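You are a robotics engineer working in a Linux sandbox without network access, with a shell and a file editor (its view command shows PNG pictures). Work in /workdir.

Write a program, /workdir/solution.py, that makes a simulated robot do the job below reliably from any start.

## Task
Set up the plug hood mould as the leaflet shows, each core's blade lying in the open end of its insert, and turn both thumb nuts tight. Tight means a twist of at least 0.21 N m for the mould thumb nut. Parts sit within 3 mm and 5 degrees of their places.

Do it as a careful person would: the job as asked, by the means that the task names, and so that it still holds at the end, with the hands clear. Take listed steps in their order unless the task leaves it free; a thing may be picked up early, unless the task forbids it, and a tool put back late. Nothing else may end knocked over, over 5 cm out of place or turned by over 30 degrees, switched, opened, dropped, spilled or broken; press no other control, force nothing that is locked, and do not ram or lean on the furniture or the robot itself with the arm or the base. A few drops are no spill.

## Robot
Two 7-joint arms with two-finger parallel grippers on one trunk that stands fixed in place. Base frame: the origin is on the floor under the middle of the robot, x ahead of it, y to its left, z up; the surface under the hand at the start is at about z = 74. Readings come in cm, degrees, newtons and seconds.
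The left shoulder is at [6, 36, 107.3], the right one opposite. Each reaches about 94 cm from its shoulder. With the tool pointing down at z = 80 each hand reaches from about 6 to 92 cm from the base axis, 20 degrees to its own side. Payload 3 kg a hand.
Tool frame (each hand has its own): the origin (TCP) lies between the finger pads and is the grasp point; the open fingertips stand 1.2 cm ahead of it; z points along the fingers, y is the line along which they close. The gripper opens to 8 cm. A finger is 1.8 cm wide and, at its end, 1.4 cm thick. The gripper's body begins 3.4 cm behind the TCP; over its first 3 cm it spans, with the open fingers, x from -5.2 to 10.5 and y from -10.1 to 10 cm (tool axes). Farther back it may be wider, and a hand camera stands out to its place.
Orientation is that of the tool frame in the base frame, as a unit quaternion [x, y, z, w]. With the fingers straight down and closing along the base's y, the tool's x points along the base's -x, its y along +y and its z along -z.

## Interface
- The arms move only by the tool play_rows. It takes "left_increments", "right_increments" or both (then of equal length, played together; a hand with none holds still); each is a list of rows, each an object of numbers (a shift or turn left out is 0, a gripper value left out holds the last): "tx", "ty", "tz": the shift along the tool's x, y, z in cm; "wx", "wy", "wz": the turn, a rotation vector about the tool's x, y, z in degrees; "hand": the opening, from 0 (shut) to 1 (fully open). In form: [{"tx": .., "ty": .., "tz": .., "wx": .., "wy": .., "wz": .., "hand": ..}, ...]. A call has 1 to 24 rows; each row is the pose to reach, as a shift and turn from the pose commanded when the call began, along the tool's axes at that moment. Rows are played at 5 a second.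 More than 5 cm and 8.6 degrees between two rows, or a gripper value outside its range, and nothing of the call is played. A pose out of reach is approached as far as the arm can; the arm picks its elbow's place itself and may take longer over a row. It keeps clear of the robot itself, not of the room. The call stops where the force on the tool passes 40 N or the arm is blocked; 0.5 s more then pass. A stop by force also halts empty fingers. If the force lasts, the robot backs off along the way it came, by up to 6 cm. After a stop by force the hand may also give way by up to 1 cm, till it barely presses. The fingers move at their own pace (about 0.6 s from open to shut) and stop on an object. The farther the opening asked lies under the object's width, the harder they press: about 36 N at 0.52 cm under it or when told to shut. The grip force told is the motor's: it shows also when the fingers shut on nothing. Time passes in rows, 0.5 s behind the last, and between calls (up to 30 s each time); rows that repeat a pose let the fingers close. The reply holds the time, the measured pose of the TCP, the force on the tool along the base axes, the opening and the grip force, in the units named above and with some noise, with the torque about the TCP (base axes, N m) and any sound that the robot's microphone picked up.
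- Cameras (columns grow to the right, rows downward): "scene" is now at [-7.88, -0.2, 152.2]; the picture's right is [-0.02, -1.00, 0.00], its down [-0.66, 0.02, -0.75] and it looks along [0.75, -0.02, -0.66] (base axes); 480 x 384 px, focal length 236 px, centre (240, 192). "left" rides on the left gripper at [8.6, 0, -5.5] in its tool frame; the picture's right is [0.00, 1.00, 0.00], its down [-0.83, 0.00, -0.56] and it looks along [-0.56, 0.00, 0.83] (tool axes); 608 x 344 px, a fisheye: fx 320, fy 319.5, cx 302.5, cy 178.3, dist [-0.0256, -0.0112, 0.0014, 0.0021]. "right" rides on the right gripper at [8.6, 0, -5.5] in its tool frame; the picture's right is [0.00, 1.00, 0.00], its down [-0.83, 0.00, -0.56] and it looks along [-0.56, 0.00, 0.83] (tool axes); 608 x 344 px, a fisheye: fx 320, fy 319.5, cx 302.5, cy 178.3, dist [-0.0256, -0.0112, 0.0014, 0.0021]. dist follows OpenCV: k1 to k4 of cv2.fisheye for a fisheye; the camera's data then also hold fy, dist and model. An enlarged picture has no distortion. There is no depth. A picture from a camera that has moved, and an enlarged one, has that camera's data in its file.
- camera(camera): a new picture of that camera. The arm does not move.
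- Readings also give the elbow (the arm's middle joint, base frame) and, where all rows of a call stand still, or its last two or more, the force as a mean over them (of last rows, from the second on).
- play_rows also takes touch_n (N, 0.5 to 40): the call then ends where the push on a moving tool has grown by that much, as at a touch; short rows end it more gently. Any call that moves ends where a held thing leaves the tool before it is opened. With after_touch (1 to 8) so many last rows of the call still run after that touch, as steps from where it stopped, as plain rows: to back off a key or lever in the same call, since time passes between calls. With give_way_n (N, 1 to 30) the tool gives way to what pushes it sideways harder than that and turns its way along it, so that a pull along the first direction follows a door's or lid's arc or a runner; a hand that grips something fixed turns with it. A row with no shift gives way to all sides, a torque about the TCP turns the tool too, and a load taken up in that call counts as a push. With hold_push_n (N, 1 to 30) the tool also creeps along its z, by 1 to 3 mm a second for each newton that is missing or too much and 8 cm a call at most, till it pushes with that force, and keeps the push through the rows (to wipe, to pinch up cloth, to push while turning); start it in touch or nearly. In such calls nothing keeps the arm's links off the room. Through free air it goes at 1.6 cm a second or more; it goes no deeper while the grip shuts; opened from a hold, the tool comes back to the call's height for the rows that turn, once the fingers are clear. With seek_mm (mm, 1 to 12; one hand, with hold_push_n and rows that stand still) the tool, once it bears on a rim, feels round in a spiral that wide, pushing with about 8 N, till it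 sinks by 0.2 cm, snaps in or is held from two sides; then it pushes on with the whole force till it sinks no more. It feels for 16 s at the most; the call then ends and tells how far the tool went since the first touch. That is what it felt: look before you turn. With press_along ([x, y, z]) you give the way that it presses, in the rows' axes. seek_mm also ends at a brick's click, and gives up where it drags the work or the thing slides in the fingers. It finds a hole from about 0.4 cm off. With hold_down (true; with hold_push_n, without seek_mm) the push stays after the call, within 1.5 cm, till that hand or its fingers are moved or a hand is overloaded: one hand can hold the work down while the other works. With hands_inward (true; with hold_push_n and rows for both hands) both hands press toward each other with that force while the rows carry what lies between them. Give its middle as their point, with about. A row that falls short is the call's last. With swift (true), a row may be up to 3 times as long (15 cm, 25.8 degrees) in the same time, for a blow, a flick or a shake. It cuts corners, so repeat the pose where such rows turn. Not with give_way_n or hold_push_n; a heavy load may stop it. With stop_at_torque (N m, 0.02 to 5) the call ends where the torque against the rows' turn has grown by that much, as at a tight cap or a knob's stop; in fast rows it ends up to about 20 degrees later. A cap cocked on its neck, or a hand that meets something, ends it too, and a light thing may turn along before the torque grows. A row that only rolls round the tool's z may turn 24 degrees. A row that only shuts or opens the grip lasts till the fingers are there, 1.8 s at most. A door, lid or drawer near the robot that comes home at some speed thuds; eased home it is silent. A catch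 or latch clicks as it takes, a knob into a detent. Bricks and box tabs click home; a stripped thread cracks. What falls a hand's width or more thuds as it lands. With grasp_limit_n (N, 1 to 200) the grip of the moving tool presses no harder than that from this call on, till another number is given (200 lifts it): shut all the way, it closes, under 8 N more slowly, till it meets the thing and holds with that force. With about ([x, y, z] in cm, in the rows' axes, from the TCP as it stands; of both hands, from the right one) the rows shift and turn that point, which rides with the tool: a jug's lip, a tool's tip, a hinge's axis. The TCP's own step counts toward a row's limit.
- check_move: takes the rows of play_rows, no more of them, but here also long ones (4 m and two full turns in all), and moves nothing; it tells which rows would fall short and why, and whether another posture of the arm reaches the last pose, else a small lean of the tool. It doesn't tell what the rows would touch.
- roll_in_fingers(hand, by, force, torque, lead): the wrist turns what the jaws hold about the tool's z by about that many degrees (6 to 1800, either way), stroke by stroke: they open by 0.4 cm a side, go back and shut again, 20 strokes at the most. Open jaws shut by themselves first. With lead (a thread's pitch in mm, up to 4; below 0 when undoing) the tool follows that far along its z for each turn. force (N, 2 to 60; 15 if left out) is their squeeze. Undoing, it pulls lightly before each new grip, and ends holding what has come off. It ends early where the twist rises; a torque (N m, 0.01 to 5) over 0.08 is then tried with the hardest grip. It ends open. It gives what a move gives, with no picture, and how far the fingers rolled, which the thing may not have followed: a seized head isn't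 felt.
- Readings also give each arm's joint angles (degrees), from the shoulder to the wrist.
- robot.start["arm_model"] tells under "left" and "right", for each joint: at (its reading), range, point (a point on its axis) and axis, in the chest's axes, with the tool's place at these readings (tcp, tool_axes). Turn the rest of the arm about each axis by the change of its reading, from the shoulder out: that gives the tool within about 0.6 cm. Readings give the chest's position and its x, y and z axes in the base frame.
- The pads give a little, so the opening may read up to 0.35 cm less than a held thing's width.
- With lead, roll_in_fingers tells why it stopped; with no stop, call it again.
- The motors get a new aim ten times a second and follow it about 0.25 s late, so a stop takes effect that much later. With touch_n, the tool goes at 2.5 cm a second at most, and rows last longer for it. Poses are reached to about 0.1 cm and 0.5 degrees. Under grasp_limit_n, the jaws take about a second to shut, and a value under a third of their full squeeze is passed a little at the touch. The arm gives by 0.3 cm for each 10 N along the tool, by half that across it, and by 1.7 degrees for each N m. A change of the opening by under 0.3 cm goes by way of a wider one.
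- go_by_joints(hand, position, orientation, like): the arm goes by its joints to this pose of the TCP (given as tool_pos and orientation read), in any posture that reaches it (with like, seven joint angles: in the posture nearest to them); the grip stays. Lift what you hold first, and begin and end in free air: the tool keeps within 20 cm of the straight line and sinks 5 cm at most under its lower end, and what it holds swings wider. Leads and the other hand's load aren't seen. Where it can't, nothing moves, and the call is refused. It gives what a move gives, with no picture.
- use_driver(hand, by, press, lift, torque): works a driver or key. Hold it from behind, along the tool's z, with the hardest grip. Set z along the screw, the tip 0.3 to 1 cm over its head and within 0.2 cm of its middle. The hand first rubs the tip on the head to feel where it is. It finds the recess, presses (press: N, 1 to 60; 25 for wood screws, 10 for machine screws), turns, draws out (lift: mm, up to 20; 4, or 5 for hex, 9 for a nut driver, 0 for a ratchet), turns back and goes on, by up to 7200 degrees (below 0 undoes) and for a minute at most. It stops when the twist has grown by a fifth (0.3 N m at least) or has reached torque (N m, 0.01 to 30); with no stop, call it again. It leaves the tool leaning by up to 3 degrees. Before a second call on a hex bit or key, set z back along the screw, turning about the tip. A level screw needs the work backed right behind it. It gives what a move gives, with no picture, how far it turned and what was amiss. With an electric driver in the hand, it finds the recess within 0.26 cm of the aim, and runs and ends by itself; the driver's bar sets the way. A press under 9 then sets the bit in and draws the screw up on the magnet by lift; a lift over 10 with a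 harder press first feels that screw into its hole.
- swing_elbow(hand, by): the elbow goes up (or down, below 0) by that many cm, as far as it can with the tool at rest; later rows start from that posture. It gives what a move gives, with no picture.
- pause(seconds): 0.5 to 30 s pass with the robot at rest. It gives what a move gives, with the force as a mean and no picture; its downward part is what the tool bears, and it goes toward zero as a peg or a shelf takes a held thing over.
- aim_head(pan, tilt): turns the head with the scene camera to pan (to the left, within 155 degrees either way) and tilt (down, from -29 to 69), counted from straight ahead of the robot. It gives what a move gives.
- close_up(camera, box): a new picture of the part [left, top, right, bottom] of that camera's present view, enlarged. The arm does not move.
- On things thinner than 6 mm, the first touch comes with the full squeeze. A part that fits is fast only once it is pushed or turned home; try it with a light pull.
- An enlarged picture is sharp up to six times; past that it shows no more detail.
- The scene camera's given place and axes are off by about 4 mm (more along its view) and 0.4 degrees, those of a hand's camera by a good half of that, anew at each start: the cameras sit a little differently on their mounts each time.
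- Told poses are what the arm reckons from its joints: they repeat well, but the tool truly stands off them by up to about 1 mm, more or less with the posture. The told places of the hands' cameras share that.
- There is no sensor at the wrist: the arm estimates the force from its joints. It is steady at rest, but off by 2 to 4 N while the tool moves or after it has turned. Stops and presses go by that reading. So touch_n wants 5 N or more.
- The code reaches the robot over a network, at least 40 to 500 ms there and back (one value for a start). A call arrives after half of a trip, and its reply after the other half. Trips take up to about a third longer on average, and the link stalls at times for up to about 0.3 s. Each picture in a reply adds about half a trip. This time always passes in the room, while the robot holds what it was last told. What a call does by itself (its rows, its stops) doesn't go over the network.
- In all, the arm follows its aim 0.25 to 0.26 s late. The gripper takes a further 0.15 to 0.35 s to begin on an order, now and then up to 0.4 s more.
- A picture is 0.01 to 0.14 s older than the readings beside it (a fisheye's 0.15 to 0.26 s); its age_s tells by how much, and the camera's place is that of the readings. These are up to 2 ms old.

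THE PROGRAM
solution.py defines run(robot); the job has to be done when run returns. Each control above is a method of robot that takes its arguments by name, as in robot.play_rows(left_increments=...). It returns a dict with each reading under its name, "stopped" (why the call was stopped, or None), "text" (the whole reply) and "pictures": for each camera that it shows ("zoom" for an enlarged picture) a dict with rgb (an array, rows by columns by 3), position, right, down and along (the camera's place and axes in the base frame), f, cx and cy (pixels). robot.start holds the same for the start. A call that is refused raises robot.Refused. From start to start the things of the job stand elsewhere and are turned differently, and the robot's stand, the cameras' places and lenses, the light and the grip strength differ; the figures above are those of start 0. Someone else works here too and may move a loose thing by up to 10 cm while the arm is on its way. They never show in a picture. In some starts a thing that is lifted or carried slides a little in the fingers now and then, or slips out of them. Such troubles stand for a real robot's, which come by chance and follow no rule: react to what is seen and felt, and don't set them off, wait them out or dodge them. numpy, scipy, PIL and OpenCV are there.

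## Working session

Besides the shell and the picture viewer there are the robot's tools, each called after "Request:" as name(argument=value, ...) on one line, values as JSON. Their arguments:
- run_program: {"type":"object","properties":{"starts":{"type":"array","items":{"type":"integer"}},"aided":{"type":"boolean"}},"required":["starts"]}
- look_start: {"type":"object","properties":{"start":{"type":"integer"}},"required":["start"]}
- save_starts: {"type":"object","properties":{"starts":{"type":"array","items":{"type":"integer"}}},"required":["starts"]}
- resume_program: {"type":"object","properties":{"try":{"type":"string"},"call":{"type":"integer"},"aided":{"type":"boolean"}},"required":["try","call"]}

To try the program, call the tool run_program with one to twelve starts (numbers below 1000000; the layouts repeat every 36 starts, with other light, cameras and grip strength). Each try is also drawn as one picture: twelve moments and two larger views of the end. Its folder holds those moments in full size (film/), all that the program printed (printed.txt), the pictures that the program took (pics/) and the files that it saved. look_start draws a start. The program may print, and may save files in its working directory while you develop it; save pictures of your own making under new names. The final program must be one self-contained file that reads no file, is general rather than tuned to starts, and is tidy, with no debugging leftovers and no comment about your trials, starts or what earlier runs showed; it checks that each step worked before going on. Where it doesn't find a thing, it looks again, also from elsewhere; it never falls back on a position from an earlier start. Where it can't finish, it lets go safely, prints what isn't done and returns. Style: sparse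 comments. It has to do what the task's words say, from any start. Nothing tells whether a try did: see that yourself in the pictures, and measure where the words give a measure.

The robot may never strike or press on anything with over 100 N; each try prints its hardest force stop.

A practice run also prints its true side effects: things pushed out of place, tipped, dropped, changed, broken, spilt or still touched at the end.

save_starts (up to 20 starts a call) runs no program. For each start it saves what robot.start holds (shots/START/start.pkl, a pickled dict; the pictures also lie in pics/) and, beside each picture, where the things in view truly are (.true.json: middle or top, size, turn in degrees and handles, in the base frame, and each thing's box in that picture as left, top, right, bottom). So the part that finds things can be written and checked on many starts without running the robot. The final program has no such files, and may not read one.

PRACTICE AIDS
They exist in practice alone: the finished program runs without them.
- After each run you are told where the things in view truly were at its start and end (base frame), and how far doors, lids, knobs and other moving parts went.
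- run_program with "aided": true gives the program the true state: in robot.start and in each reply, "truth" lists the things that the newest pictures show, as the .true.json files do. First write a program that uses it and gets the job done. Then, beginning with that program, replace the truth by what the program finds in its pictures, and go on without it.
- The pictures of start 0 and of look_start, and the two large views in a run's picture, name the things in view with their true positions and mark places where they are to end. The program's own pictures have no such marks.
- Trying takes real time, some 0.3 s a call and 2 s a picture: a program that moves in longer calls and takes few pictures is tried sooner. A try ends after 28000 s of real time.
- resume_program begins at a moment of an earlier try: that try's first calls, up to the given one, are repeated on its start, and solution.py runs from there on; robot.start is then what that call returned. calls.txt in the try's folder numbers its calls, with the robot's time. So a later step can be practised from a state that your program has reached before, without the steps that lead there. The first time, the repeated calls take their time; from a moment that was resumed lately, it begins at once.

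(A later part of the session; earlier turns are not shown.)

```bash
cd /workdir && cat src/g_job.py && cat src/d_find.py
```

```text
# ---------------------------------------------------------------- looking round

LOOKALIKES = {"brass insert": "copper insert", "copper insert": "brass insert", "wide core": "slim core",
              "slim core": "wide core", "thumb nut": "sprue bush", "sprue bush": "thumb nut"}


def flattened(thing, level):
    return Thing(thing.kind, shift(*thing.pose[:2, 3], level) @ turn("z", heading(thing.pose)), thing.score)


class Scout(Bench):
    """Moves the hands about and finds the things."""

    def __init__(self, robot):
        super().__init__([Arm(robot, "left"), Arm(robot, "right")])
        self.robot, self.head_mend = robot, None
        self.load = None  # the held part, posed in the tool's frame
        self.inspected, self.decoys, self.setbacks = [], [], 0

    def travel(self, arm, goal, opening=None):
        if self.active not in (None, arm):
            self.park()
        self.active = arm
        near = np.vstack([fingers(arm.opening)[::3], fingers(opening or arm.opening)[1::3]])
        if self.load:
            near = np.vstack([near, carry(self.load.pose, np.vstack([self.load.shape.corners, self.load.shape.points]))])
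        stopped = arm.play(self.route(arm, goal, near) + [goal] * 2, opening)
        distance, angle = separation(arm.pose, goal)
        if stopped or distance > 1 or angle > 5:
            raise Setback(stopped or "the arm fell short")
        arm.raise_elbow()

    def park(self):
        arm = self.active
        if not arm:
            return
        try:
            self.travel(arm, arm.home)
        except Setback:
            arm.feel(shift(z=max(arm.home[2, 3] - arm.pose[2, 3], 0)) @ arm.pose, 0.5, 15)
        if separation(arm.pose, arm.home)[0] > 3 or abs(arm.joints[2]) > 0.8:
            arm.unwind()
        self.active = None

    def overview(self):
        lens = self.robot.start["pictures"]["scene"]
        size = np.array(lens["rgb"].shape[1::-1]) * lens["f"] / 1060
        middles = grid([0, -0.95, 0.95], [-0.46, 0.47]) * size + (lens["cx"], lens["cy"])
        boxes = [np.r_[at - size / 2, at + size / 2].tolist() for at in middles]
        return stitch([self.robot.close_up(camera="scene", box=box)["pictures"]["zoom"] for box in boxes])

    def begin(self):
        """Finds the bolster, calibrates the three cameras on it, and then finds the parts."""
        self.park()
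        for arm in self.arms:
            arm.play(between(arm.pose, arm.home, 4))
        self.robot.aim_head(pan=(0, 12, -12)[self.setbacks % 3], tilt=46)
        picture = self.overview()
        view, ahead = View(picture), np.array([66, 0, self.level])
        sighting = (find_fixture(view, "bolster", range(-30, 31, 2), ahead, (24, 36), rise=0.5)
                    or find_fixture(view, "bolster", range(0, 360, 2), ahead, (36, 60), rise=0.5))
        if not sighting:
            raise Setback("the bolster is not in sight")
        self.bolster = flattened(sighting, self.level)
        self.map_fixtures(view)
        places = {arm: self.calibrate_hand(arm) for arm in self.arms[::-1]}
        middle = np.mean(list(places.values()), axis=0)
        for arm, place in places.items():
            arm.offset = arm.offset + middle - place
        self.level, self.bolster = middle[2], Thing("bolster", shift(*middle) @ turn("z", heading(self.bolster.pose)))
        self.head_mend, _ = calibrate([view], [sighting], self.bolster, [0.4, 0.4, 0.6] + [0.007] * 3, [0.03] * 3 + [1e-3] * 3)
        self.survey(picture)

    def calibrate_hand(self, arm):
        """Learns how the hand's camera truly sits by looking at the bolster from all round. Gives where that is."""
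        views, sightings = [], []
        for yaw, pitch, distance in ((-50, 0, 19), (0, 0, 18), (60, -15, 21), (120, 25, 17)):
            middle = carry(self.bolster.pose, (0, 2 * arm.sign, SLAB_TOP))
            self.travel(arm, arm.facing(middle, distance, -arm.sign * yaw, pitch), 8)
            view = arm.look(middle, 14)
            sighting = find_fixture(view, "bolster", heading(self.bolster.pose) + np.arange(-2, 3), self.bolster.pose[:3, 3],
                                    (2.5, 2.5), rise=0.3, lean=0.005)
            if sighting:
                views.append(view)
                sightings.append(sighting)
                self.bolster = flattened(sighting, self.level)
        if len(views) < 3:
            raise Setback(f"the {arm.side} hand's camera does not make out the bolster")
        arm.mend, bolster = calibrate(views, sightings, self.bolster, [0.25] * 3 + [0.005] * 3, [1, 1, 0.07, 1e-3, 1e-3, 0.05])
        self.bolster = flattened(bolster, self.level)
        return bolster.pose[:3, 3]

    def map_fixtures(self, view):
        self.fixtures = find_leaflets(view, self.bolster)
        for kind, most, least in (("rack", 18, 0.33), ("pin block", 90, 0.42), ("bush block", 45, 0.45)):
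            found = find_fixture(view, kind, heading(self.bolster.pose) + np.arange(-most, most + 1, 3),
                                 carry(self.bolster.pose, (8, -5, 0)), (24, 48), self.standing, least)
            self.fixtures += [found] if found else []

    def follow_bolster(self, view):
        stayed = settle([view], self.bolster, self.seated)
        guesses = scan(view, "bolster", attitudes_of("bolster"), self.bolster.pose[:3, 3], (12, 12))
        best = best_of([stayed] + [settle([view], guess, reaches=COARSE) for guess in best_of(guesses, 4)], 1)[0]
        distance, angle = separation(best.pose, self.bolster.pose)
        if best.score > 0.3 and (distance > 0.25 or angle > 1):
            self.bolster = flattened(best, self.level)

    def guesses(self, view, kind, rests, centre, half, known, anywhere=False):
        """Where a part may be on the bench or, if anywhere, also on top of the other things or in its seat."""
        surfaces = [(centre, half)]
        for thing in known if anywhere else ():
            if thing.kind in DECKS:
                surfaces.append((np.r_[thing.middle[:2], thing.low[2] + DECKS[thing.kind]], (thing.high - thing.low)[:2] / 2))
        found = [thing for at, extent in surfaces for thing in candidates(view, kind, rests, at, extent, known)]
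        found += [settle([view], self.due, known)] if anywhere else []
        if anywhere and kind != "top plate" and view.scale(centre) > 15:
            for spot in carry(self.bolster.pose, grid([0], [-8, 0, 8], [SLAB_TOP + 1.2])):
                found += tumbled(view, kind, spot, 4.5, known)
        return [thing for thing in discounted(view, found, known) if (convincing(thing) or not self.perched(thing))
                and all(np.linalg.norm(thing.middle - decoy) > 1.2 for decoy in self.decoys)
                and any(np.hypot(*(thing.middle - arm.pivots[0])[:2]) < 92 for arm in self.arms)]

    def survey(self, picture, fallen=None):
        """Lists the loose parts. One kind of them may have fallen and lie anyhow."""
        view = View(picture, self.head_mend)
        self.follow_bolster(view)
        self.map_fixtures(view)
        checks = [(thing, settle([view], thing, self.standing)) for thing in self.loose if thing in self.inspected]
        self.loose = [thing for thing, seen in checks if seen.score > 0.4 and separation(thing.pose, seen.pose)[0] < 0.5]
        wanted = Counter(PARTS) - Counter(thing.kind for thing in self.done + self.loose)
        centre, found = carry(self.bolster.pose, (-2, 0, 0)), []
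        for kind in wanted:
            rests = RESTS[kind][:None if kind == fallen else 2 if kind in ("guide pin", "sprue bush") else 1]
            found += self.guesses(view, kind, rests, centre, (36, 42), self.standing + self.loose, kind == fallen)
        self.loose += choose(found, wanted, view.eye)
        note("survey", self.fixtures, view=view, things=self.loose + self.standing)

    def search(self, kind, near):
        """Looks the bench over with the hands' cameras, from the point near outward."""
        spots = carry(self.bolster.pose, grid([-20, -2, 14], [-26, -9, 9, 27], [0]))
        for spot in [np.r_[near[:2], self.level]] + sorted(spots, key=lambda at: np.linalg.norm(at - near)):
            arm = self.arms[int(spot[1] < 0)]
            for pose in (arm.facing(spot, distance, 0, pitch) for distance in (23, 30) for pitch in (25, 10, -5)):
                joints = arm.posture(pose)
                if joints is not None and (self.room(pose, fingers(8), arm.links(joints), self.standing) > 0.9 * ROOMY).all():
                    self.travel(arm, pose, 8)
                    view, known = arm.look(spot, 15), self.standing + self.loose + arm.jaws
                    found = choose(self.guesses(view, kind, RESTS[kind], spot, (12, 12), known, True), PARTS, view.eye, 0.4)[:1]
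                    self.loose += found
                    if found:
                        return True
                    break
        return False

    def inspect(self, arm, thing):
        """Takes a close look at a loose part and notes how it lies."""
        self.loose.remove(thing)
        view = arm.look(thing.middle, min(thing.shape.radius + 3.5, 11))
        blockers, askew = self.standing + arm.jaws, self.perched(thing)
        spots = [np.r_[thing.middle[:2], level] for level in (self.level, thing.low[2])[:1 + askew]]
        bulky = self.fixtures + self.seated + [other for other in self.loose if other.kind in DECKS]
        found = [settle([view], guess, blockers, rise=0.05)
                 for kind in {thing.kind, LOOKALIKES.get(thing.kind, thing.kind)} for rest in RESTS[kind] for spot in spots
                 for guess in clear_of(bulky + [self.bolster] * (spot is spots[0]),
                                       sweep_around(view, kind, attitudes_of(kind, rest), spot, 3, 0.15, 4), 2)]
        found += [settle([view], guess, blockers, rise=0.05) for guess in reversals(found)]
        found.append(settle([view], thing, blockers, (0.15, 0.1, 0.08), 0.05))
        if askew:
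            found += [settle([view], guess, blockers, rise=0.15, lean=0.1) for guess in best_of(found, 3) + [thing]]
        if thing.kind != "top plate" and (askew or best_of(found, 1)[0].score < 0.55):
            found += tumbled(view, thing.kind, thing.middle, 3.5, blockers + self.loose)
        found = discounted(view, found, blockers + [other for other in self.loose if other.kind in DECKS])
        for pin in found if thing.kind == "guide pin" else ():
            if pin.tilt > 10:
                pin.score = pin_score(view, pin, blockers)
            elif thing.tilt < 10 and np.linalg.norm(pin.middle - thing.middle) < 0.6:
                pin.score += 0.12  # it mirrors the mat and is faint, but two cameras agree
        seen = choose([guess for guess in found if convincing(guess)], PARTS, view.eye, 0.45)
        wanted = [other for other in seen if other.kind == thing.kind][:1]
        for new in seen[:1] + wanted:
            self.loose = [other for other in self.loose if not overlap(other, new)] + [new]
            self.inspected.append(new)
        if not wanted:
            self.decoys.append(thing.middle)
            raise Setback(f"the {thing.kind} is not where it was seen")
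        return wanted[0]

    def regard_load(self, arm, view, blockers, spins=()):
        """Notes how the part sits in the fingers, where it may have slid, or spun as they closed."""
        kind, tool = self.load.kind, arm.pose

        def fitted(pose, spread):
            def moved(x):
                return tool @ about(UP * PAD, twist(x)) @ inverse(tool) @ pose

            x = adjust(lambda x: [(view, SHAPES[kind], inverse(view.pose) @ moved(x), blockers)], spread, (0.3, 0.2, 0.12, 0.07))
            return Thing(kind, moved(x), support(view, Thing(kind, moved(x)), blockers)[0])

        stayed = fitted(tool @ self.load.pose, [0.08, 0.08, 0.06, 0.008, 0.01, 0.008])
        turned = [tool @ about(UP * PAD, turn("y", angle)) @ self.load.pose for angle in range(-30, 31, 3)]
        turned += [about(carry(tool, UP * PAD), turn("z", angle)) @ tool @ self.load.pose for angle in spins]
        slides = grid(np.arange(-9, 10) * 0.1, [0], np.arange(-9, 10) * 0.1) @ tool[:3, :3].T
        guesses = best_of([guess for pose in turned for guess in sweep(view, kind, [pose], slides, 0.1)], 4) + [stayed]
        slid = best_of([fitted(guess.pose, [0.3, 0.08, 0.3, 0.01, 0.04, 0.01]) for guess in guesses], 1)[0]
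        doubt = angle_between(slid.pose[:3, 2], stayed.pose[:3, 2]) / 250
        best = slid if slid.score - doubt > max(1.15 * stayed.score + 0.04, 0.48) else stayed
        note("load", inverse(tool) @ stayed.pose @ inverse(self.load.pose), stayed.score, "slid" + "!" * (best is slid),
             inverse(tool) @ slid.pose @ inverse(self.load.pose), slid.score, best, view=view, things=[best])
        if best.score > 0.3:
            self.load = Thing(kind, inverse(tool) @ best.pose)
        return best.score

    def locate_mould(self, view, seat, blockers):
        """The pose of the bolster as the picture shows it round the seat, or None."""
        mould = [self.bolster] + self.seated
        base = mould.pop(-1 if seat.kind == "sprue bush" else 0)
        spot, blockers = carry(self.bolster.pose @ seat.pose, UP * seat.depth), mould + blockers

        def score(x):
            return support(view, Thing(base.kind, about(spot, twist(x)) @ base.pose), blockers)[0]

        def fitted(start):
            return adjust(lambda x: [(view, base.shape, inverse(view.pose) @ about(spot, twist(x)) @ base.pose, blockers)],
                          [0.2, 0.2, 0.06, 0.002, 0.002, 0.006], (0.35, 0.25, 0.15, 0.1, 0.07), start)

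        x, slides = fitted(np.zeros(6)), np.arange(-7, 8) * 0.1
        if score(x) < 0.62:
            x = max(x, fitted(max(grid(slides, slides, [0], [0], [0], [0]), key=score)), key=score)
        note("aim", twist(x), np.array([score(x), 1]), view=view, things=[blockers[-1], Thing(base.kind, about(spot, twist(x)) @ base.pose)])
        return about(spot, twist(x * (1, 1, 1, 0, 0, 1))) @ self.bolster.pose if score(x) > 0.38 else None

    def aim(self, arm, seat):
        """Looks at the held part and its seat together. Gives the pose of the bolster as this hand sees it."""
        def part():
            return Thing(seat.kind, arm.pose @ self.load.pose) if self.load else self.due

        view = arm.look(carry(part().pose, (0, 0, 0.3)), 7)
        if self.load and self.regard_load(arm, view, [self.bolster] + self.seated + arm.jaws) < 0.3:
            raise Setback(f"the {seat.kind} sits badly in the fingers")
        mould = self.locate_mould(view, seat, arm.jaws + [part()])
        if mould is None:
            raise Setback("the bolster is not where it was seen")
        return mould

    def view_seat(self, arm, seat):
        """Looks at a part that was let go in its seat. Gives whether it sits there, and the part as seen, if at all."""
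        expected, blockers = self.due, [self.bolster] + self.seated + arm.jaws
        view = arm.look(expected.middle, min(expected.shape.radius + 3, 11))
        mould = self.locate_mould(view, seat, arm.jaws + [expected])
        if mould is not None:
            expected = Thing(seat.kind, mould @ seat.pose)
        there = settle([view], expected, blockers, (0.2, 0.12, 0.08))
        astray = [settle([view], Thing(seat.kind, shift(z=rise) @ expected.pose), blockers, rise=0.1, lean=0.05) for rise in (0.5, 1)]
        astray = [thing for thing in astray if np.linalg.norm(np.cross(thing.middle - there.middle, unit(there.middle - view.eye))) > 0.2]
        astray += [settle([view], thing, blockers) for thing in reversals([there])]
        best = max([there] + astray, key=lambda thing: thing.score * (1.15 if thing is there else 1))
        note("seat", there, there.middle - expected.middle, astray, view=view, things=[best])
        if best.score < 0.25:
            return False, None
        return best is there and np.linalg.norm(there.middle - expected.middle) < min(0.27, there.score - 0.33), best


# ---------------------------------------------------------------- searching

COARSE = (0.5, 0.35, 0.25, 0.15, 0.1)


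def best_of(things, count):
    return sorted(things, key=lambda thing: -thing.score)[:count]


def scan(view, kind, attitudes, centre, half, step=0.25):
    """Likely places within a rectangle on a level surface."""
    cell = min(24 * step, max(half))
    cells = grid(*[(np.arange(np.ceil(h / cell)) - (np.ceil(h / cell) - 1) / 2) * 2 * cell for h in half], [0])
    found = [thing for at in cells for thing in sweep_around(view, kind, attitudes, centre + at, cell, step, 3)]
    return [thing for thing in found if (np.abs(thing.middle - centre)[:2] < np.add(half, 0.3)).all()]


def find_fixture(view, kind, yaws, centre, half, known=(), least=0.33, **freedom):
    attitudes = [turn("z", yaw) for yaw in yaws]
    rough = clear_of(known, best_of(scan(view, kind, attitudes, centre, half, 0.5), 30), 3)
    nearer = [thing for r in rough for thing in sweep_around(view, kind, attitudes, r.pose[:3, 3], 2.5, count=2)]
    found = best_of([settle([view], thing, reaches=COARSE, **freedom) for thing in best_of(nearer, 4)], 1)
    return found[0] if found and found[0].score > least else None


def find_leaflets(view, bolster):
    """The leaflets are the white sheets that lean back behind the work."""
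    white = cv2.morphologyEx(view.rgb.min(2), cv2.MORPH_CLOSE, np.ones((5, 5)))
    white /= np.percentile(white, 97)
    slope, across, up = turn("y", 30), np.linspace(-20, 20, 14), np.linspace(0.5, 12, 7)
    inside = carry(slope, np.vstack([grid([0], across, [0.35]), grid([0], [-20.65, 20.65], up)]))
    outside = np.vstack([grid([-0.5], across, [0]), carry(slope, grid([0], [-21.35, 21.35], up))])
    places = grid(np.arange(12, 42, 0.4), np.arange(-75, 40, 0.4), [0])
    inner, outer = (sample(white, view.project(carry(bolster.pose, places[:, None] + p))) for p in (inside, outside))
    contrast, found = np.clip((inner - outer) / 0.15, -1, 1).mean(1) * np.median(inner, axis=1), []
    while contrast.max() > 0.36 and len(found) < 2:
        place = places[contrast.argmax()]
        found.append(settle([view], Thing("leaflet", bolster.pose @ shift(*place)), reaches=(1.2, 0.8) + COARSE))
        contrast[np.abs(places[:, 1] - place[1]) < 42] = 0
    return found


def overlap(a, b):
    if np.linalg.norm(a.middle - b.middle) > a.shape.radius + b.shape.radius:
        return False
    return any(one.gap(carry(other.pose, np.vstack([other.shape.points, other.shape.skin])), 0) < -0.25
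               for one, other in ((a, b), (b, a)))


def clear_of(known, things, count=None):
    return list(itertools.islice((thing for thing in things if not any(overlap(thing, other) for other in known)), count))


def reversals(things):
    """An insert or a lying pin has much the same outline both ways round."""
    return [Thing(t.kind, about(t.middle, turn("z", 180)) @ t.pose) for t in things
            if t.score > 0.25 and ("insert" in t.kind or t.kind == "guide pin" and 45 < t.tilt < 135)]


def pin_score(view, pin, known):
    """Two edges of something else go on beyond the pin's ends, and lack the sheen of a lying pin between them."""
    echo = max(support(view, Thing(pin.kind, pin.pose @ shift(z=z)), known)[0] for z in (-3, 3))
    axes = unit(np.cross(pin.pose[:3, 2], pin.middle - view.eye)), pin.pose[:3, 2]
    patch = view.project(pin.middle + grid(np.linspace(-0.33, 0.33, 7), np.linspace(-1.2, 1.2, 9)) @ axes)
    sheen = np.ptp(np.median(sample(view.tone, patch.reshape(7, 9, 2)).mean(2), axis=1))
    return (pin.score + 0.1 - 0.7 * echo) * (0.6 + 0.4 * ramp(sheen, 0.6, 1.5) if 45 < pin.tilt < 135 else 1)


def candidates(view, kind, rests, centre, half, known, count=8):
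    """Fitted guesses for a part on a level surface, clear of the known things."""
    found = []
    for rest in rests:
        rough = best_of(scan(view, kind, attitudes_of(kind, rest), centre, half), 60)
        for thing in rough:
            thing.score *= colour_match(view, thing)
        found += [settle([view], thing, known) for thing in clear_of(known, best_of(rough, 60), count)]
    found += [settle([view], thing, known) for thing in reversals(found)]
    for pin in found if kind == "guide pin" else ():
        pin.score = pin_score(view, pin, known)
    return found


def tumbled(view, kind, centre, span, known):
    """Fitted guesses for a part that leans on something, at any angle, near the centre."""
    attitudes = []
    for tilt in range(15, 180, 15):
        spins = [0] if kind in ROUND else np.linspace(0, 360, 4 * round(5 * np.sin(np.radians(tilt))), endpoint=False)
        attitudes += [turn("z", yaw) @ turn("y", tilt) @ turn("z", spin) @ shift(*-SHAPES[kind].middle)
                      for yaw in range(0, 360, 15) for spin in spins]
    rough = [thing for first in range(5) for thing in sweep_around(view, kind, attitudes[first::5], centre, span, 0.3, 8)]
    for thing in rough:
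        thing.score *= colour_match(view, thing)
    found = [settle([view], thing, known, COARSE, 0.5, 0.15) for thing in best_of(discounted(view, rough, known), 16)]
    flips = [Thing(kind, thing.pose @ about(thing.shape.middle, turn(axis, 180))) for thing in best_of(found, 4) for axis in "xyz"]
    found += [settle([view], thing, known, rise=0.3, lean=0.1) for thing in flips]
    return [thing for thing in clear_of([other for other in known if other.kind != "bolster"], found)
            if abs(thing.middle[2] - centre[2]) < 2 and any(other.gap(carry(thing.pose, thing.shape.corners), 1) < 0.5 for other in known)]


def discounted(view, things, known):
    """Lowers the scores of guesses by what they owe to the edges of known things."""
    def marks(thing):
        others = [other for other in known if other is not thing and in_line(view.eye, thing, other)]
        _, pixels, normals, lengths, _ = traced(view, thing.shape, inverse(view.pose) @ thing.pose, others)
        return np.c_[pixels, 5 * normals[:, 0] ** 2 - 5 * normals[:, 1] ** 2, 10 * normals.prod(1)], lengths

    taken = KDTree(np.vstack([marks(other)[0] for other in known]))
    for thing in things:
        mine, lengths = marks(thing)
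        owed = lengths @ (taken.query(mine)[0] < 1 + 0.16 * view.scale(thing.middle))
        thing.score, thing.evidence = thing.score - 0.5 * owed / (lengths.sum() + 0.4), thing.evidence - 0.5 * owed
    return things


def convincing(thing):
    return thing.evidence > (5 if thing.kind != "guide pin" else 2.4 if thing.tilt > 10 else 1.2)


def choose(found, wanted, eye, least=0.3):
    """The most plausible of the guesses: none in another's place, and no more of a kind than are wanted."""
    def clash(a, b):
        alike = abs(a.shape.radius - b.shape.radius) < 3
        return overlap(a, b) or alike and np.linalg.norm(np.cross(a.middle - b.middle, unit(a.middle - eye))) < 0.9

    chosen = []
    for thing in sorted(found, key=lambda t: -t.evidence * t.score * (1 if t.tilt < 10 else 0.7)):
        if (thing.score > least and thing.evidence > 1 and sum(other.kind == thing.kind for other in chosen) < wanted[thing.kind]
                and not any(clash(thing, other) for other in chosen)):
            chosen.append(thing)
    return chosen


def calibrate(views, sightings, bolster, mount_spread, bolster_spread):
    """The error of a camera's mount and the bolster's pose, from views and where each of them put the bolster."""
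    spread, corners = np.r_[mount_spread, bolster_spread], bolster.shape.corners[:8]

    def model(x):
        return [(view, bolster.shape, inverse(view.told @ twist(x[:6])) @ bolster.pose @ twist(x[6:]), ()) for view in views]

    def misfit(x):
        return np.concatenate([(view.pixels(carry(seen, corners)) - view.project(carry(sighting.pose, corners))).ravel()
                               for (view, _, seen, _), sighting in zip(model(x), sightings)] + [3 * x / spread])

    x = adjust(model, spread, (0.25, 0.15, 0.1, 0.07), least_squares(misfit, np.zeros(12), x_scale=spread).x)
    return twist(x[:6]), Thing("bolster", bolster.pose @ twist(x[6:]))
```

```bash
cd /workdir && cat src/e_arm.py && cat tools/lib.py && cat tools/hist.py
```

```text
# ---------------------------------------------------------------- arms

def hull_points(boxes, spacing):
    clouds = []
    for box in np.reshape(boxes, (-1, 3, 2)):
        points = grid(*[np.linspace(a, b, int(np.ceil((b - a) / spacing)) + 1) for a, b in box])
        clouds.append(points[(np.isclose(points, box[:, 0]) | np.isclose(points, box[:, 1])).any(1)])
    return np.vstack(clouds)


DOWN = turn("y", 180)
FINGER = hull_points([-0.9, 0.9, 0, 1, -3.4, 1.2], 0.35)
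FINGER[:, 1] *= np.interp(FINGER[:, 2], [-2.3, -0.55, 1.2], [2.6, 1.5, 1.42])
HAND = np.vstack([hull_points([[-2, 2, -10.1, 10.1, -10.7, -3.4], [-5.2, -2, -1.6, 1.6, -8, -4.2], [2, 8, -1.2, 1.2, -10, -7.2],
                               [-3.3, 3.3, 4, 9.3, -14, -10.5], [0, 0, -10.3, -4.5, -12.3, -11.4]], 0.9),
                  carry(shift(9.2, 0, -6.6) @ turn("y", -34), hull_points([-1.42, 1.42] * 3, 0.75)),
                  *[carry(turn("z", angle), grid([4.6], [0], range(-27, -10))) for angle in range(0, 360, 12)]])
LINK_RADIUS = 5.9
ROW_KEYS = ("tx", "ty", "tz", "wx", "wy", "wz")
SHAPES["palm"] = Shape().box(-2.1, 2.1, -10.1, 10.1, -10, -3.3, edges=False)
SHAPES["finger"] = Shape().solid(FINGER[FINGER[:, 2] > -0.6]).solid(FINGER[FINGER[:, 2] < -0.4])


def fingers(opening):
    one = FINGER + (0, opening / 2, 0)
    return np.vstack([one, one * (1, -1, 1)])


def between(start, end, stride, degrees=8.0, roll=None):
    """Evenly spaced poses up to end. roll says roughly how far the tool turns about its z on the way."""
    step = inverse(start) @ end
    lean = swing(UP, step[:3, 2])
    spin = heading(twist(np.r_[0, 0, 0, -lean]) @ step)
    if roll is not None:
        spin = roll + wrap(spin - roll)
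    angle = abs(spin) + np.degrees(np.linalg.norm(lean))
    count = int(np.ceil(max(np.linalg.norm(step[:3, 3]) / stride, angle / degrees, 1e-6)))
    return [start @ twist(np.r_[step[:3, 3], lean] * t) @ turn("z", spin * t) for t in np.arange(1, count + 1) / count]


class Arm:
    def __init__(self, robot, side):
        self.robot, self.side, self.sign = robot, side, 1 if side == "left" else -1
        self.reading, self.mend, self.offset = robot.start, np.eye(4), np.zeros(3)
        self.lag = np.eye(4)  # from the measured pose to the commanded one, from which rows count
        self.mount = inverse(self.pose) @ told_pose(robot.start["pictures"][side])
        self.lens = robot.start["pictures"][side]
        model, chest = robot.start["arm_model"][side], shift(*robot.start["chest position"])
        chest[:3, :3] = np.transpose(robot.start["chest axes"])
        self.pivots, self.axes = carry(chest, model["point"]), unit(np.array(model["axis"]) @ chest[:3, :3].T)
        self.zero, self.tool = np.radians(model["at"]), self.pose
        self.low, self.high = np.radians(np.transpose(model["range"]) + [[5], [-5]])
        self.low[3] = np.radians(41)  # the arm is straight before the elbow reaches its stop
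        self.home = shift(36, 48 * self.sign, 106) @ DOWN

    @property
    def pose(self):
        pose = shift(*self.reading[self.side + "_tool_pos"] + self.offset)
        pose[:3, :3] = Rotation.from_quat(self.reading[self.side + "_orientation"]).as_matrix()
        return pose

    @property
    def opening(self):
        return self.reading[self.side + "_gripper_width"]

    @property
    def squeeze(self):
        return self.reading[self.side + "_gripper_force"]

    @property
    def jaws(self):
        sides = [self.pose @ turn("z", angle) @ shift(y=self.opening / 2) for angle in (0, 180)]
        return [Thing("palm", self.pose)] + [Thing("finger", pose) for pose in sides]

    @property
    def joints(self):
        return np.radians(self.reading[self.side + "_joint angles"])

    def chain(self, joints):
        frames = [np.eye(4)]
        for pivot, axis, angle in zip(self.pivots, self.axes, joints - self.zero):
            motion = twist([0, 0, 0, *axis * angle])
            motion[:3, 3] = pivot - motion[:3, :3] @ pivot
            frames.append(frames[-1] @ motion)
        turns, places = np.array(frames[:7])[:, :3, :3], np.array(frames[:7])[:, :3, 3]
        return frames[7] @ self.tool, (turns @ self.pivots[..., None])[..., 0] + places, (turns @ self.axes[..., None])[..., 0]

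    def reaches(self, poses):
        """A quick test: whether the wrist can be near enough to the shoulder."""
        way = poses[..., :3, 3] - 20.7 * poses[..., :3, 2] - self.pivots[0]
        along = (way * poses[..., :3, 2]).sum(-1)
        return np.hypot(along, np.sqrt((way ** 2).sum(-1) - along ** 2) - 8.8) < 71.5

    def posture(self, pose, joints=None):
        """Joint angles that reach the pose, or None: those that follow from the given ones, else with the elbow up."""
        way = pose[:3, 3] - 20.7 * pose[:3, 2] - self.pivots[0]
        if not self.reaches(pose):
            return None
        following = joints is not None
        if not following:
            bearing = np.degrees(np.arctan2(way[1], way[0]))
            yaw = heading(twist(np.r_[0, 0, 0, swing(pose[:3, 2], -UP)]) @ pose @ DOWN)
            out = np.hypot(*way[:2]) - 55
            joints = np.radians([-self.sign * bearing, 20 + 1.4 * out, 0, 125 - 2 * out, 0, 35,
                                 wrap(self.sign * (yaw - bearing) + 45) - 45])
        ease = np.ones(7) if following else np.array([1, 1, 0.25, 1, 0.6, 1, 1])
        for _ in range(16):
            tool, pivots, axes = self.chain(joints)
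            error = np.r_[(pose[:3, 3] - tool[:3, 3]) / 30, cv2.Rodrigues(pose[:3, :3] @ tool[:3, :3].T)[0].ravel()]
            if np.linalg.norm(error) < 0.004:
                return joints if following or abs(joints[2]) < 1.3 else None
            rates = np.c_[np.cross(axes, tool[:3, 3] - pivots) / 30, axes].T * ease
            step = ease * (rates.T @ np.linalg.solve(rates @ rates.T + 2e-4 * np.eye(6), error))
            joints = np.clip(joints + step / max(1, 2.5 * np.abs(step).max()), self.low, self.high)
            if following:
                ease[(joints == self.low) | (joints == self.high)] = 0.03
        return None

    def strain(self, joints):
        margin = np.degrees(np.minimum(joints - self.low, self.high - joints))
        return np.maximum(1 - margin / 25, 0).sum() * 0.5 + 0.3 * (joints[2] ** 2 + 0.3 * joints[4] ** 2)

    def links(self, joints):
        """Centres of balls that cover the wrist and the forearm."""
        tool, pivots, axes = self.chain(joints)
        wrist, elbow, bulge = pivots[4], pivots[3], -7.5 * self.sign * axes[5]
        return np.vstack([0.6 * wrist + 0.4 * carry(tool, (0, 0, -20.7)), np.linspace(wrist, elbow, 10),
                          np.linspace(wrist + bulge, (wrist + elbow + bulge) / 2, 5)])

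    def read(self, reading):
        self.reading, self.lag = reading, np.eye(4)
        return reading["stopped"]

    def send(self, steps, opening=None, **options):
        grip = {} if opening is None else {"hand": float(min(opening / 8, 1))}
        rows = [dict(zip(ROW_KEYS, np.r_[step[:3], np.degrees(step[3:])].tolist()), **grip) for step in steps]
        aim = self.pose @ self.lag @ twist(steps[-1])
        stopped = self.read(self.robot.play_rows(**{self.side + "_increments": rows}, **options))
        lag, way = untwist(inverse(self.pose) @ aim), unit(steps[-1][:3] - steps[0][:3])
        if stopped:
            lag[:3] -= way * (lag[:3] @ way)
        if np.linalg.norm(lag[:3]) < 0.3 and np.linalg.norm(lag[3:]) < 0.02:
            self.lag = twist(0.85 * lag)
        return stopped

    def play(self, poses, opening=None, **options):
        """Follows the poses. Returns why it stopped short, or None."""
        for first in range(0, len(poses), 20):
            origin = inverse(self.pose @ self.lag)
            if self.send([untwist(origin @ pose) for pose in poses[first:first + 20]], opening, **options):
                return self.reading["stopped"]
        return None

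    def rest(self):
        self.send(np.zeros((3, 6)))

    def raise_elbow(self):
        if abs(np.sin(self.joints[1]) * np.sin(self.joints[2])) > 0.36:
            self.read(self.robot.swing_elbow(hand=self.side, by=20))

    def unwind(self):
        self.read(self.robot.go_by_joints(hand=self.side, position=self.home[:3, 3].tolist(), orientation=[0, 1, 0, 0],
                                          like=np.degrees(self.posture(self.home)).tolist()))

    def glide(self, goal, stride=1.5):
        stopped = self.play(between(self.pose, goal, stride) + [goal])
        if stopped:
            raise Setback(stopped)

    def feel(self, goal, stride, force=7):
        """Moves toward the goal until it meets something."""
        return self.play(between(self.pose, goal, stride), touch_n=force)

    def lower(self, goal, within):
        """Feels its way straight down onto the goal. Gives how far short it stops."""
        for _ in range(2):
            short = self.pose[2, 3] - goal[2, 3]
            if short > within:
                self.play([shift(z=z) @ goal for z in np.arange(short - 0.04, -0.26, -0.12)], touch_n=7)
        return self.pose[2, 3] - goal[2, 3]

    def set_opening(self, opening):
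        for _ in range(3):
            if not self.send(np.zeros((1, 6)), opening):
                return

    def roll(self, degrees, opening, stride=23.9):
        angles = np.linspace(0, degrees, int(abs(degrees) / stride) + 2)
        if self.send([untwist(turn("z", angle)) for angle in angles], opening):
            raise Setback(self.reading["stopped"])

    def roll_to_middle(self):
        """The roll about the tool's z that brings the last joint to the middle of its range."""
        return self.sign * np.degrees(self.joints[6] - (self.low[6] + self.high[6]) / 2)

    def turn_until(self, torque):
        """Screws on for a turn at the most. Tells whether the twist rose to the torque."""
        stopped = self.read(self.robot.roll_in_fingers(hand=self.side, by=360, force=60, torque=torque, lead=10 * THREAD_PITCH))
        return "twist" in (stopped or "")

    def facing(self, point, distance, yaw, pitch):
        """The pose of the tool in which its camera looks at the point."""
        attitude = turn("z", yaw) @ DOWN @ turn("y", pitch)
        return shift(*point - carry(attitude @ self.mount, UP * distance)) @ attitude

    def look(self, point, span):
        """An enlarged view of what lies within span of the point."""
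        local = carry(inverse(self.pose @ self.mount), point)
        size = np.array(self.lens["rgb"].shape[1::-1])
        centre = unit(local[:2]) * self.lens["f"] * np.radians(angle_between(local, UP)) + (self.lens["cx"], self.lens["cy"])
        wide = np.clip(self.lens["f"] * span / max(local[2], 1), 60, 280)
        centre = np.clip(centre, (wide, 30), size - (wide, 30))
        half = np.minimum(wide, np.minimum(centre, size - centre))
        picture = self.robot.close_up(camera=self.side, box=np.r_[centre - half, centre + half].tolist())["pictures"]["zoom"]
        return View(dict(picture, position=picture["position"] + self.offset), self.mend)


import pickle,sys,time,glob,json
sys.path.insert(0,'/workdir/tools')
for _f in sorted(glob.glob('/workdir/src/[a-y]_*.py')): exec(compile(open(_f).read(),_f,'exec'))
from mont import mont
from layouts import truth
np.set_printoptions(precision=2,suppress=True,linewidth=200)
NAMES={'brass cavity insert':'brass insert','copper cavity insert':'copper insert','wide core pin':'wide core','slim core pin':'slim core','guide pin':'guide pin','mould top plate':'top plate','sprue bush':'sprue bush','mould thumb nut':'thumb nut'}
def true_things(s):
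    return [(NAMES[t['name']],np.array(t['centre']),t['yaw']+90,t['tilt']) for t in truth(s%36) if t['name'] in NAMES]
def true_bolster(s):
    T=truth(s%36)
    for n,d in(('mould bolster',(0,0)),('guide rod',(9.5,-32.9)),('return spring',(3,-32.9)),('nylon spacer',(-3,-32.9))):
        c=[t['centre'] for t in T if t['name']==n]
        if c: c=max(c,key=lambda c:c[1]); return np.array([c[0]-d[0],c[1]-d[1],74.])
def draw(view,things,im=None,col=(0,255,0),label=True):
    if im is None: im=(255*(np.clip(view.rgb[:,:,::-1],0,255)/255.)**.75).astype(np.uint8).copy()
    for t in things:
        for u in np.round(traced(view,t.shape,inverse(view.pose)@t.pose)[1]).astype(int): im[u[1],u[0]]=col
        u=view.project(t.middle).astype(int)
        if label: cv2.putText(im,'%s %.2f'%(t.kind[:5],t.score),(int(u[0])-25,int(u[1])-22),0,0.4,(0,255,255),1)
    return im
def old_mosaic(s):
    V=pickle.load(open(f'/workdir/runs/008_start{s}/survey.pkl','rb')); I=[p['rgb'].astype(np.float32) for p in V]
    def g(a,b): return np.median((a.sum(1)+1)/(b.sum(1)+1))
    I[1]*=g(I[4][0],I[1][-1]); I[0]*=g(I[1][:,0],I[0][:,-1]); I[2]*=g(I[1][:,-1],I[2][:,0]); I[3]*=g(I[4][:,0],I[3][:,-1]); I[5]*=g(I[4][:,-1],I[5][:,0])
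    return dict(V[0],rgb=np.vstack([np.hstack(I[:3]),np.hstack(I[3:])]))
def note(*a,**k): pass
exec(open('/workdir/src/z_dev.py').read().split('_print = print')[0])
class FakeRobot:
    Refused=RuntimeError
    def __init__(s,n): s.start=pickle.load(open(f'/workdir/shots/{n}/start.pkl','rb'))
def true_job(s):
    j=Job(FakeRobot(s)); B=true_bolster(s); j.bolster=Thing('bolster',shift(*B))
    j.fixtures=[Thing(k,shift(*B+(x,y,0))) for k,x,y in(('leaflet',25,0),('leaflet',25.2,-58.7),('pin block',15,19.7),('bush block',14.5,-19.7),('rack',7,-35.7))]
    for k,c,yaw,tilt in true_things(s):
        j.loose.append(Thing(k,shift(c[0],c[1],74)@resting(k,turn('z',yaw)@turn('y',90 if tilt>45 else 0))))
    return j
def restore(run,call):
    """Job as it was at the last saved state before call, with the readings of that call."""
    start,log=pickle.load(open(f'/workdir/runs/{run}/log.pkl','rb'))
    r=FakeRobot(0); r.start=start; j=Job(r)
    f=[f for f in sorted(glob.glob(f'/workdir/runs/{run}/state_*.pkl')) if int(f[-7:-4])<=call][-1]; st=pickle.load(open(f,'rb'))
    for a,m,o in zip(j.arms,st['mend'],st.get('offset',np.zeros((2,3)))):
        a.mend=m; a.offset=o; a.reading=[l[2] for l in log[:call] if 'left_tool_pos' in l[2]][-1]
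    j.head_mend,j.level,j.bolster=st['head'],st['level'],Thing('bolster',st['bolster'])
    j.fixtures,j.loose=[Thing(*t) for t in st['fixtures']],[Thing(*t) for t in st['loose']]
    j.done,j.active=SEATS[:st['done']],next((a for a in j.arms if a.side==st['active']),None); j.log=log
    return j
_LOGS={}
def runlog(run):
    if run not in _LOGS: _LOGS[run]=pickle.load(open(f'/workdir/runs/{run}/log.pkl','rb'))[1]
    return _LOGS[run]
def picture(run,call):
    log=runlog(run); n=sum('zoom' in l[3] for l in log[:call])
    f=sorted(glob.glob(f'/workdir/runs/{run}/pics/*_zoom.png'),key=lambda f:int(f.split('/')[-1].split('_')[0]))[n-1]
    return dict(log[call-1][3]['zoom'],rgb=cv2.imread(f)[:,:,::-1])
import pickle,sys,re
run,key,a,b=sys.argv[1],sys.argv[2],int(sys.argv[3]),int(sys.argv[4])
s,log=pickle.load(open('/workdir/runs/%s/log.pkl'%run,'rb')); seen=[]; E=[]
for i in range(a-1,min(b,len(log))):
    for t in log[i][2].get('truth',[]):
        if key in t['name'] and 'block' not in t['name']:
            v=(t['centre'],t['yaw'],t['tilt'])
            if not any(sum(abs(x-y) for x,y in zip(v[0],w[0]))<.45 and abs(v[2]-w[2])<6 for w in seen): seen.append(v); E.append((i+1,0,'  T%d %s y%d t%d'%(i+1,*v)))
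last=None
for l in open('/workdir/runs/%s/trace.txt'%run):
    m=re.match(r'#(\d+) (plan|inspect|!! inspect|found|search)',l)
    if m: n=int(m[1])
    elif l.startswith('   .'): n=int(l.split()[0][1:]); continue
    elif not l.startswith('Setb'): continue
    if not a<=n<=b: continue
    l=re.sub(r' ?\{(WRONG)?[^}]*\}',lambda m:'X' if m[1] else '',l.strip())
    if 'found' in l: l='#%d found '%n+'; '.join(x for x in l.split('found [')[1].split('; ') if key.split()[0] in x)
    l=re.sub(r'(brass insert|copper insert|wide core|slim core|guide pin|top plate|sprue bush|thumb nut)',lambda m:m[1].split()[0][:3],l).replace('Setback with the','SB')
    l=re.sub(r'(\d\.\d)\d',r'\1',re.sub(r' +',' ',l))
    k=re.sub(r'#\d+|\([\d.]+s\)','',l)
    if k not in [e[3] for e in E[-4:] if len(e)>3]: E.append((n,1,l[:210],k))
for e in sorted(E,key=lambda e:e[:2]): print(e[2])
```

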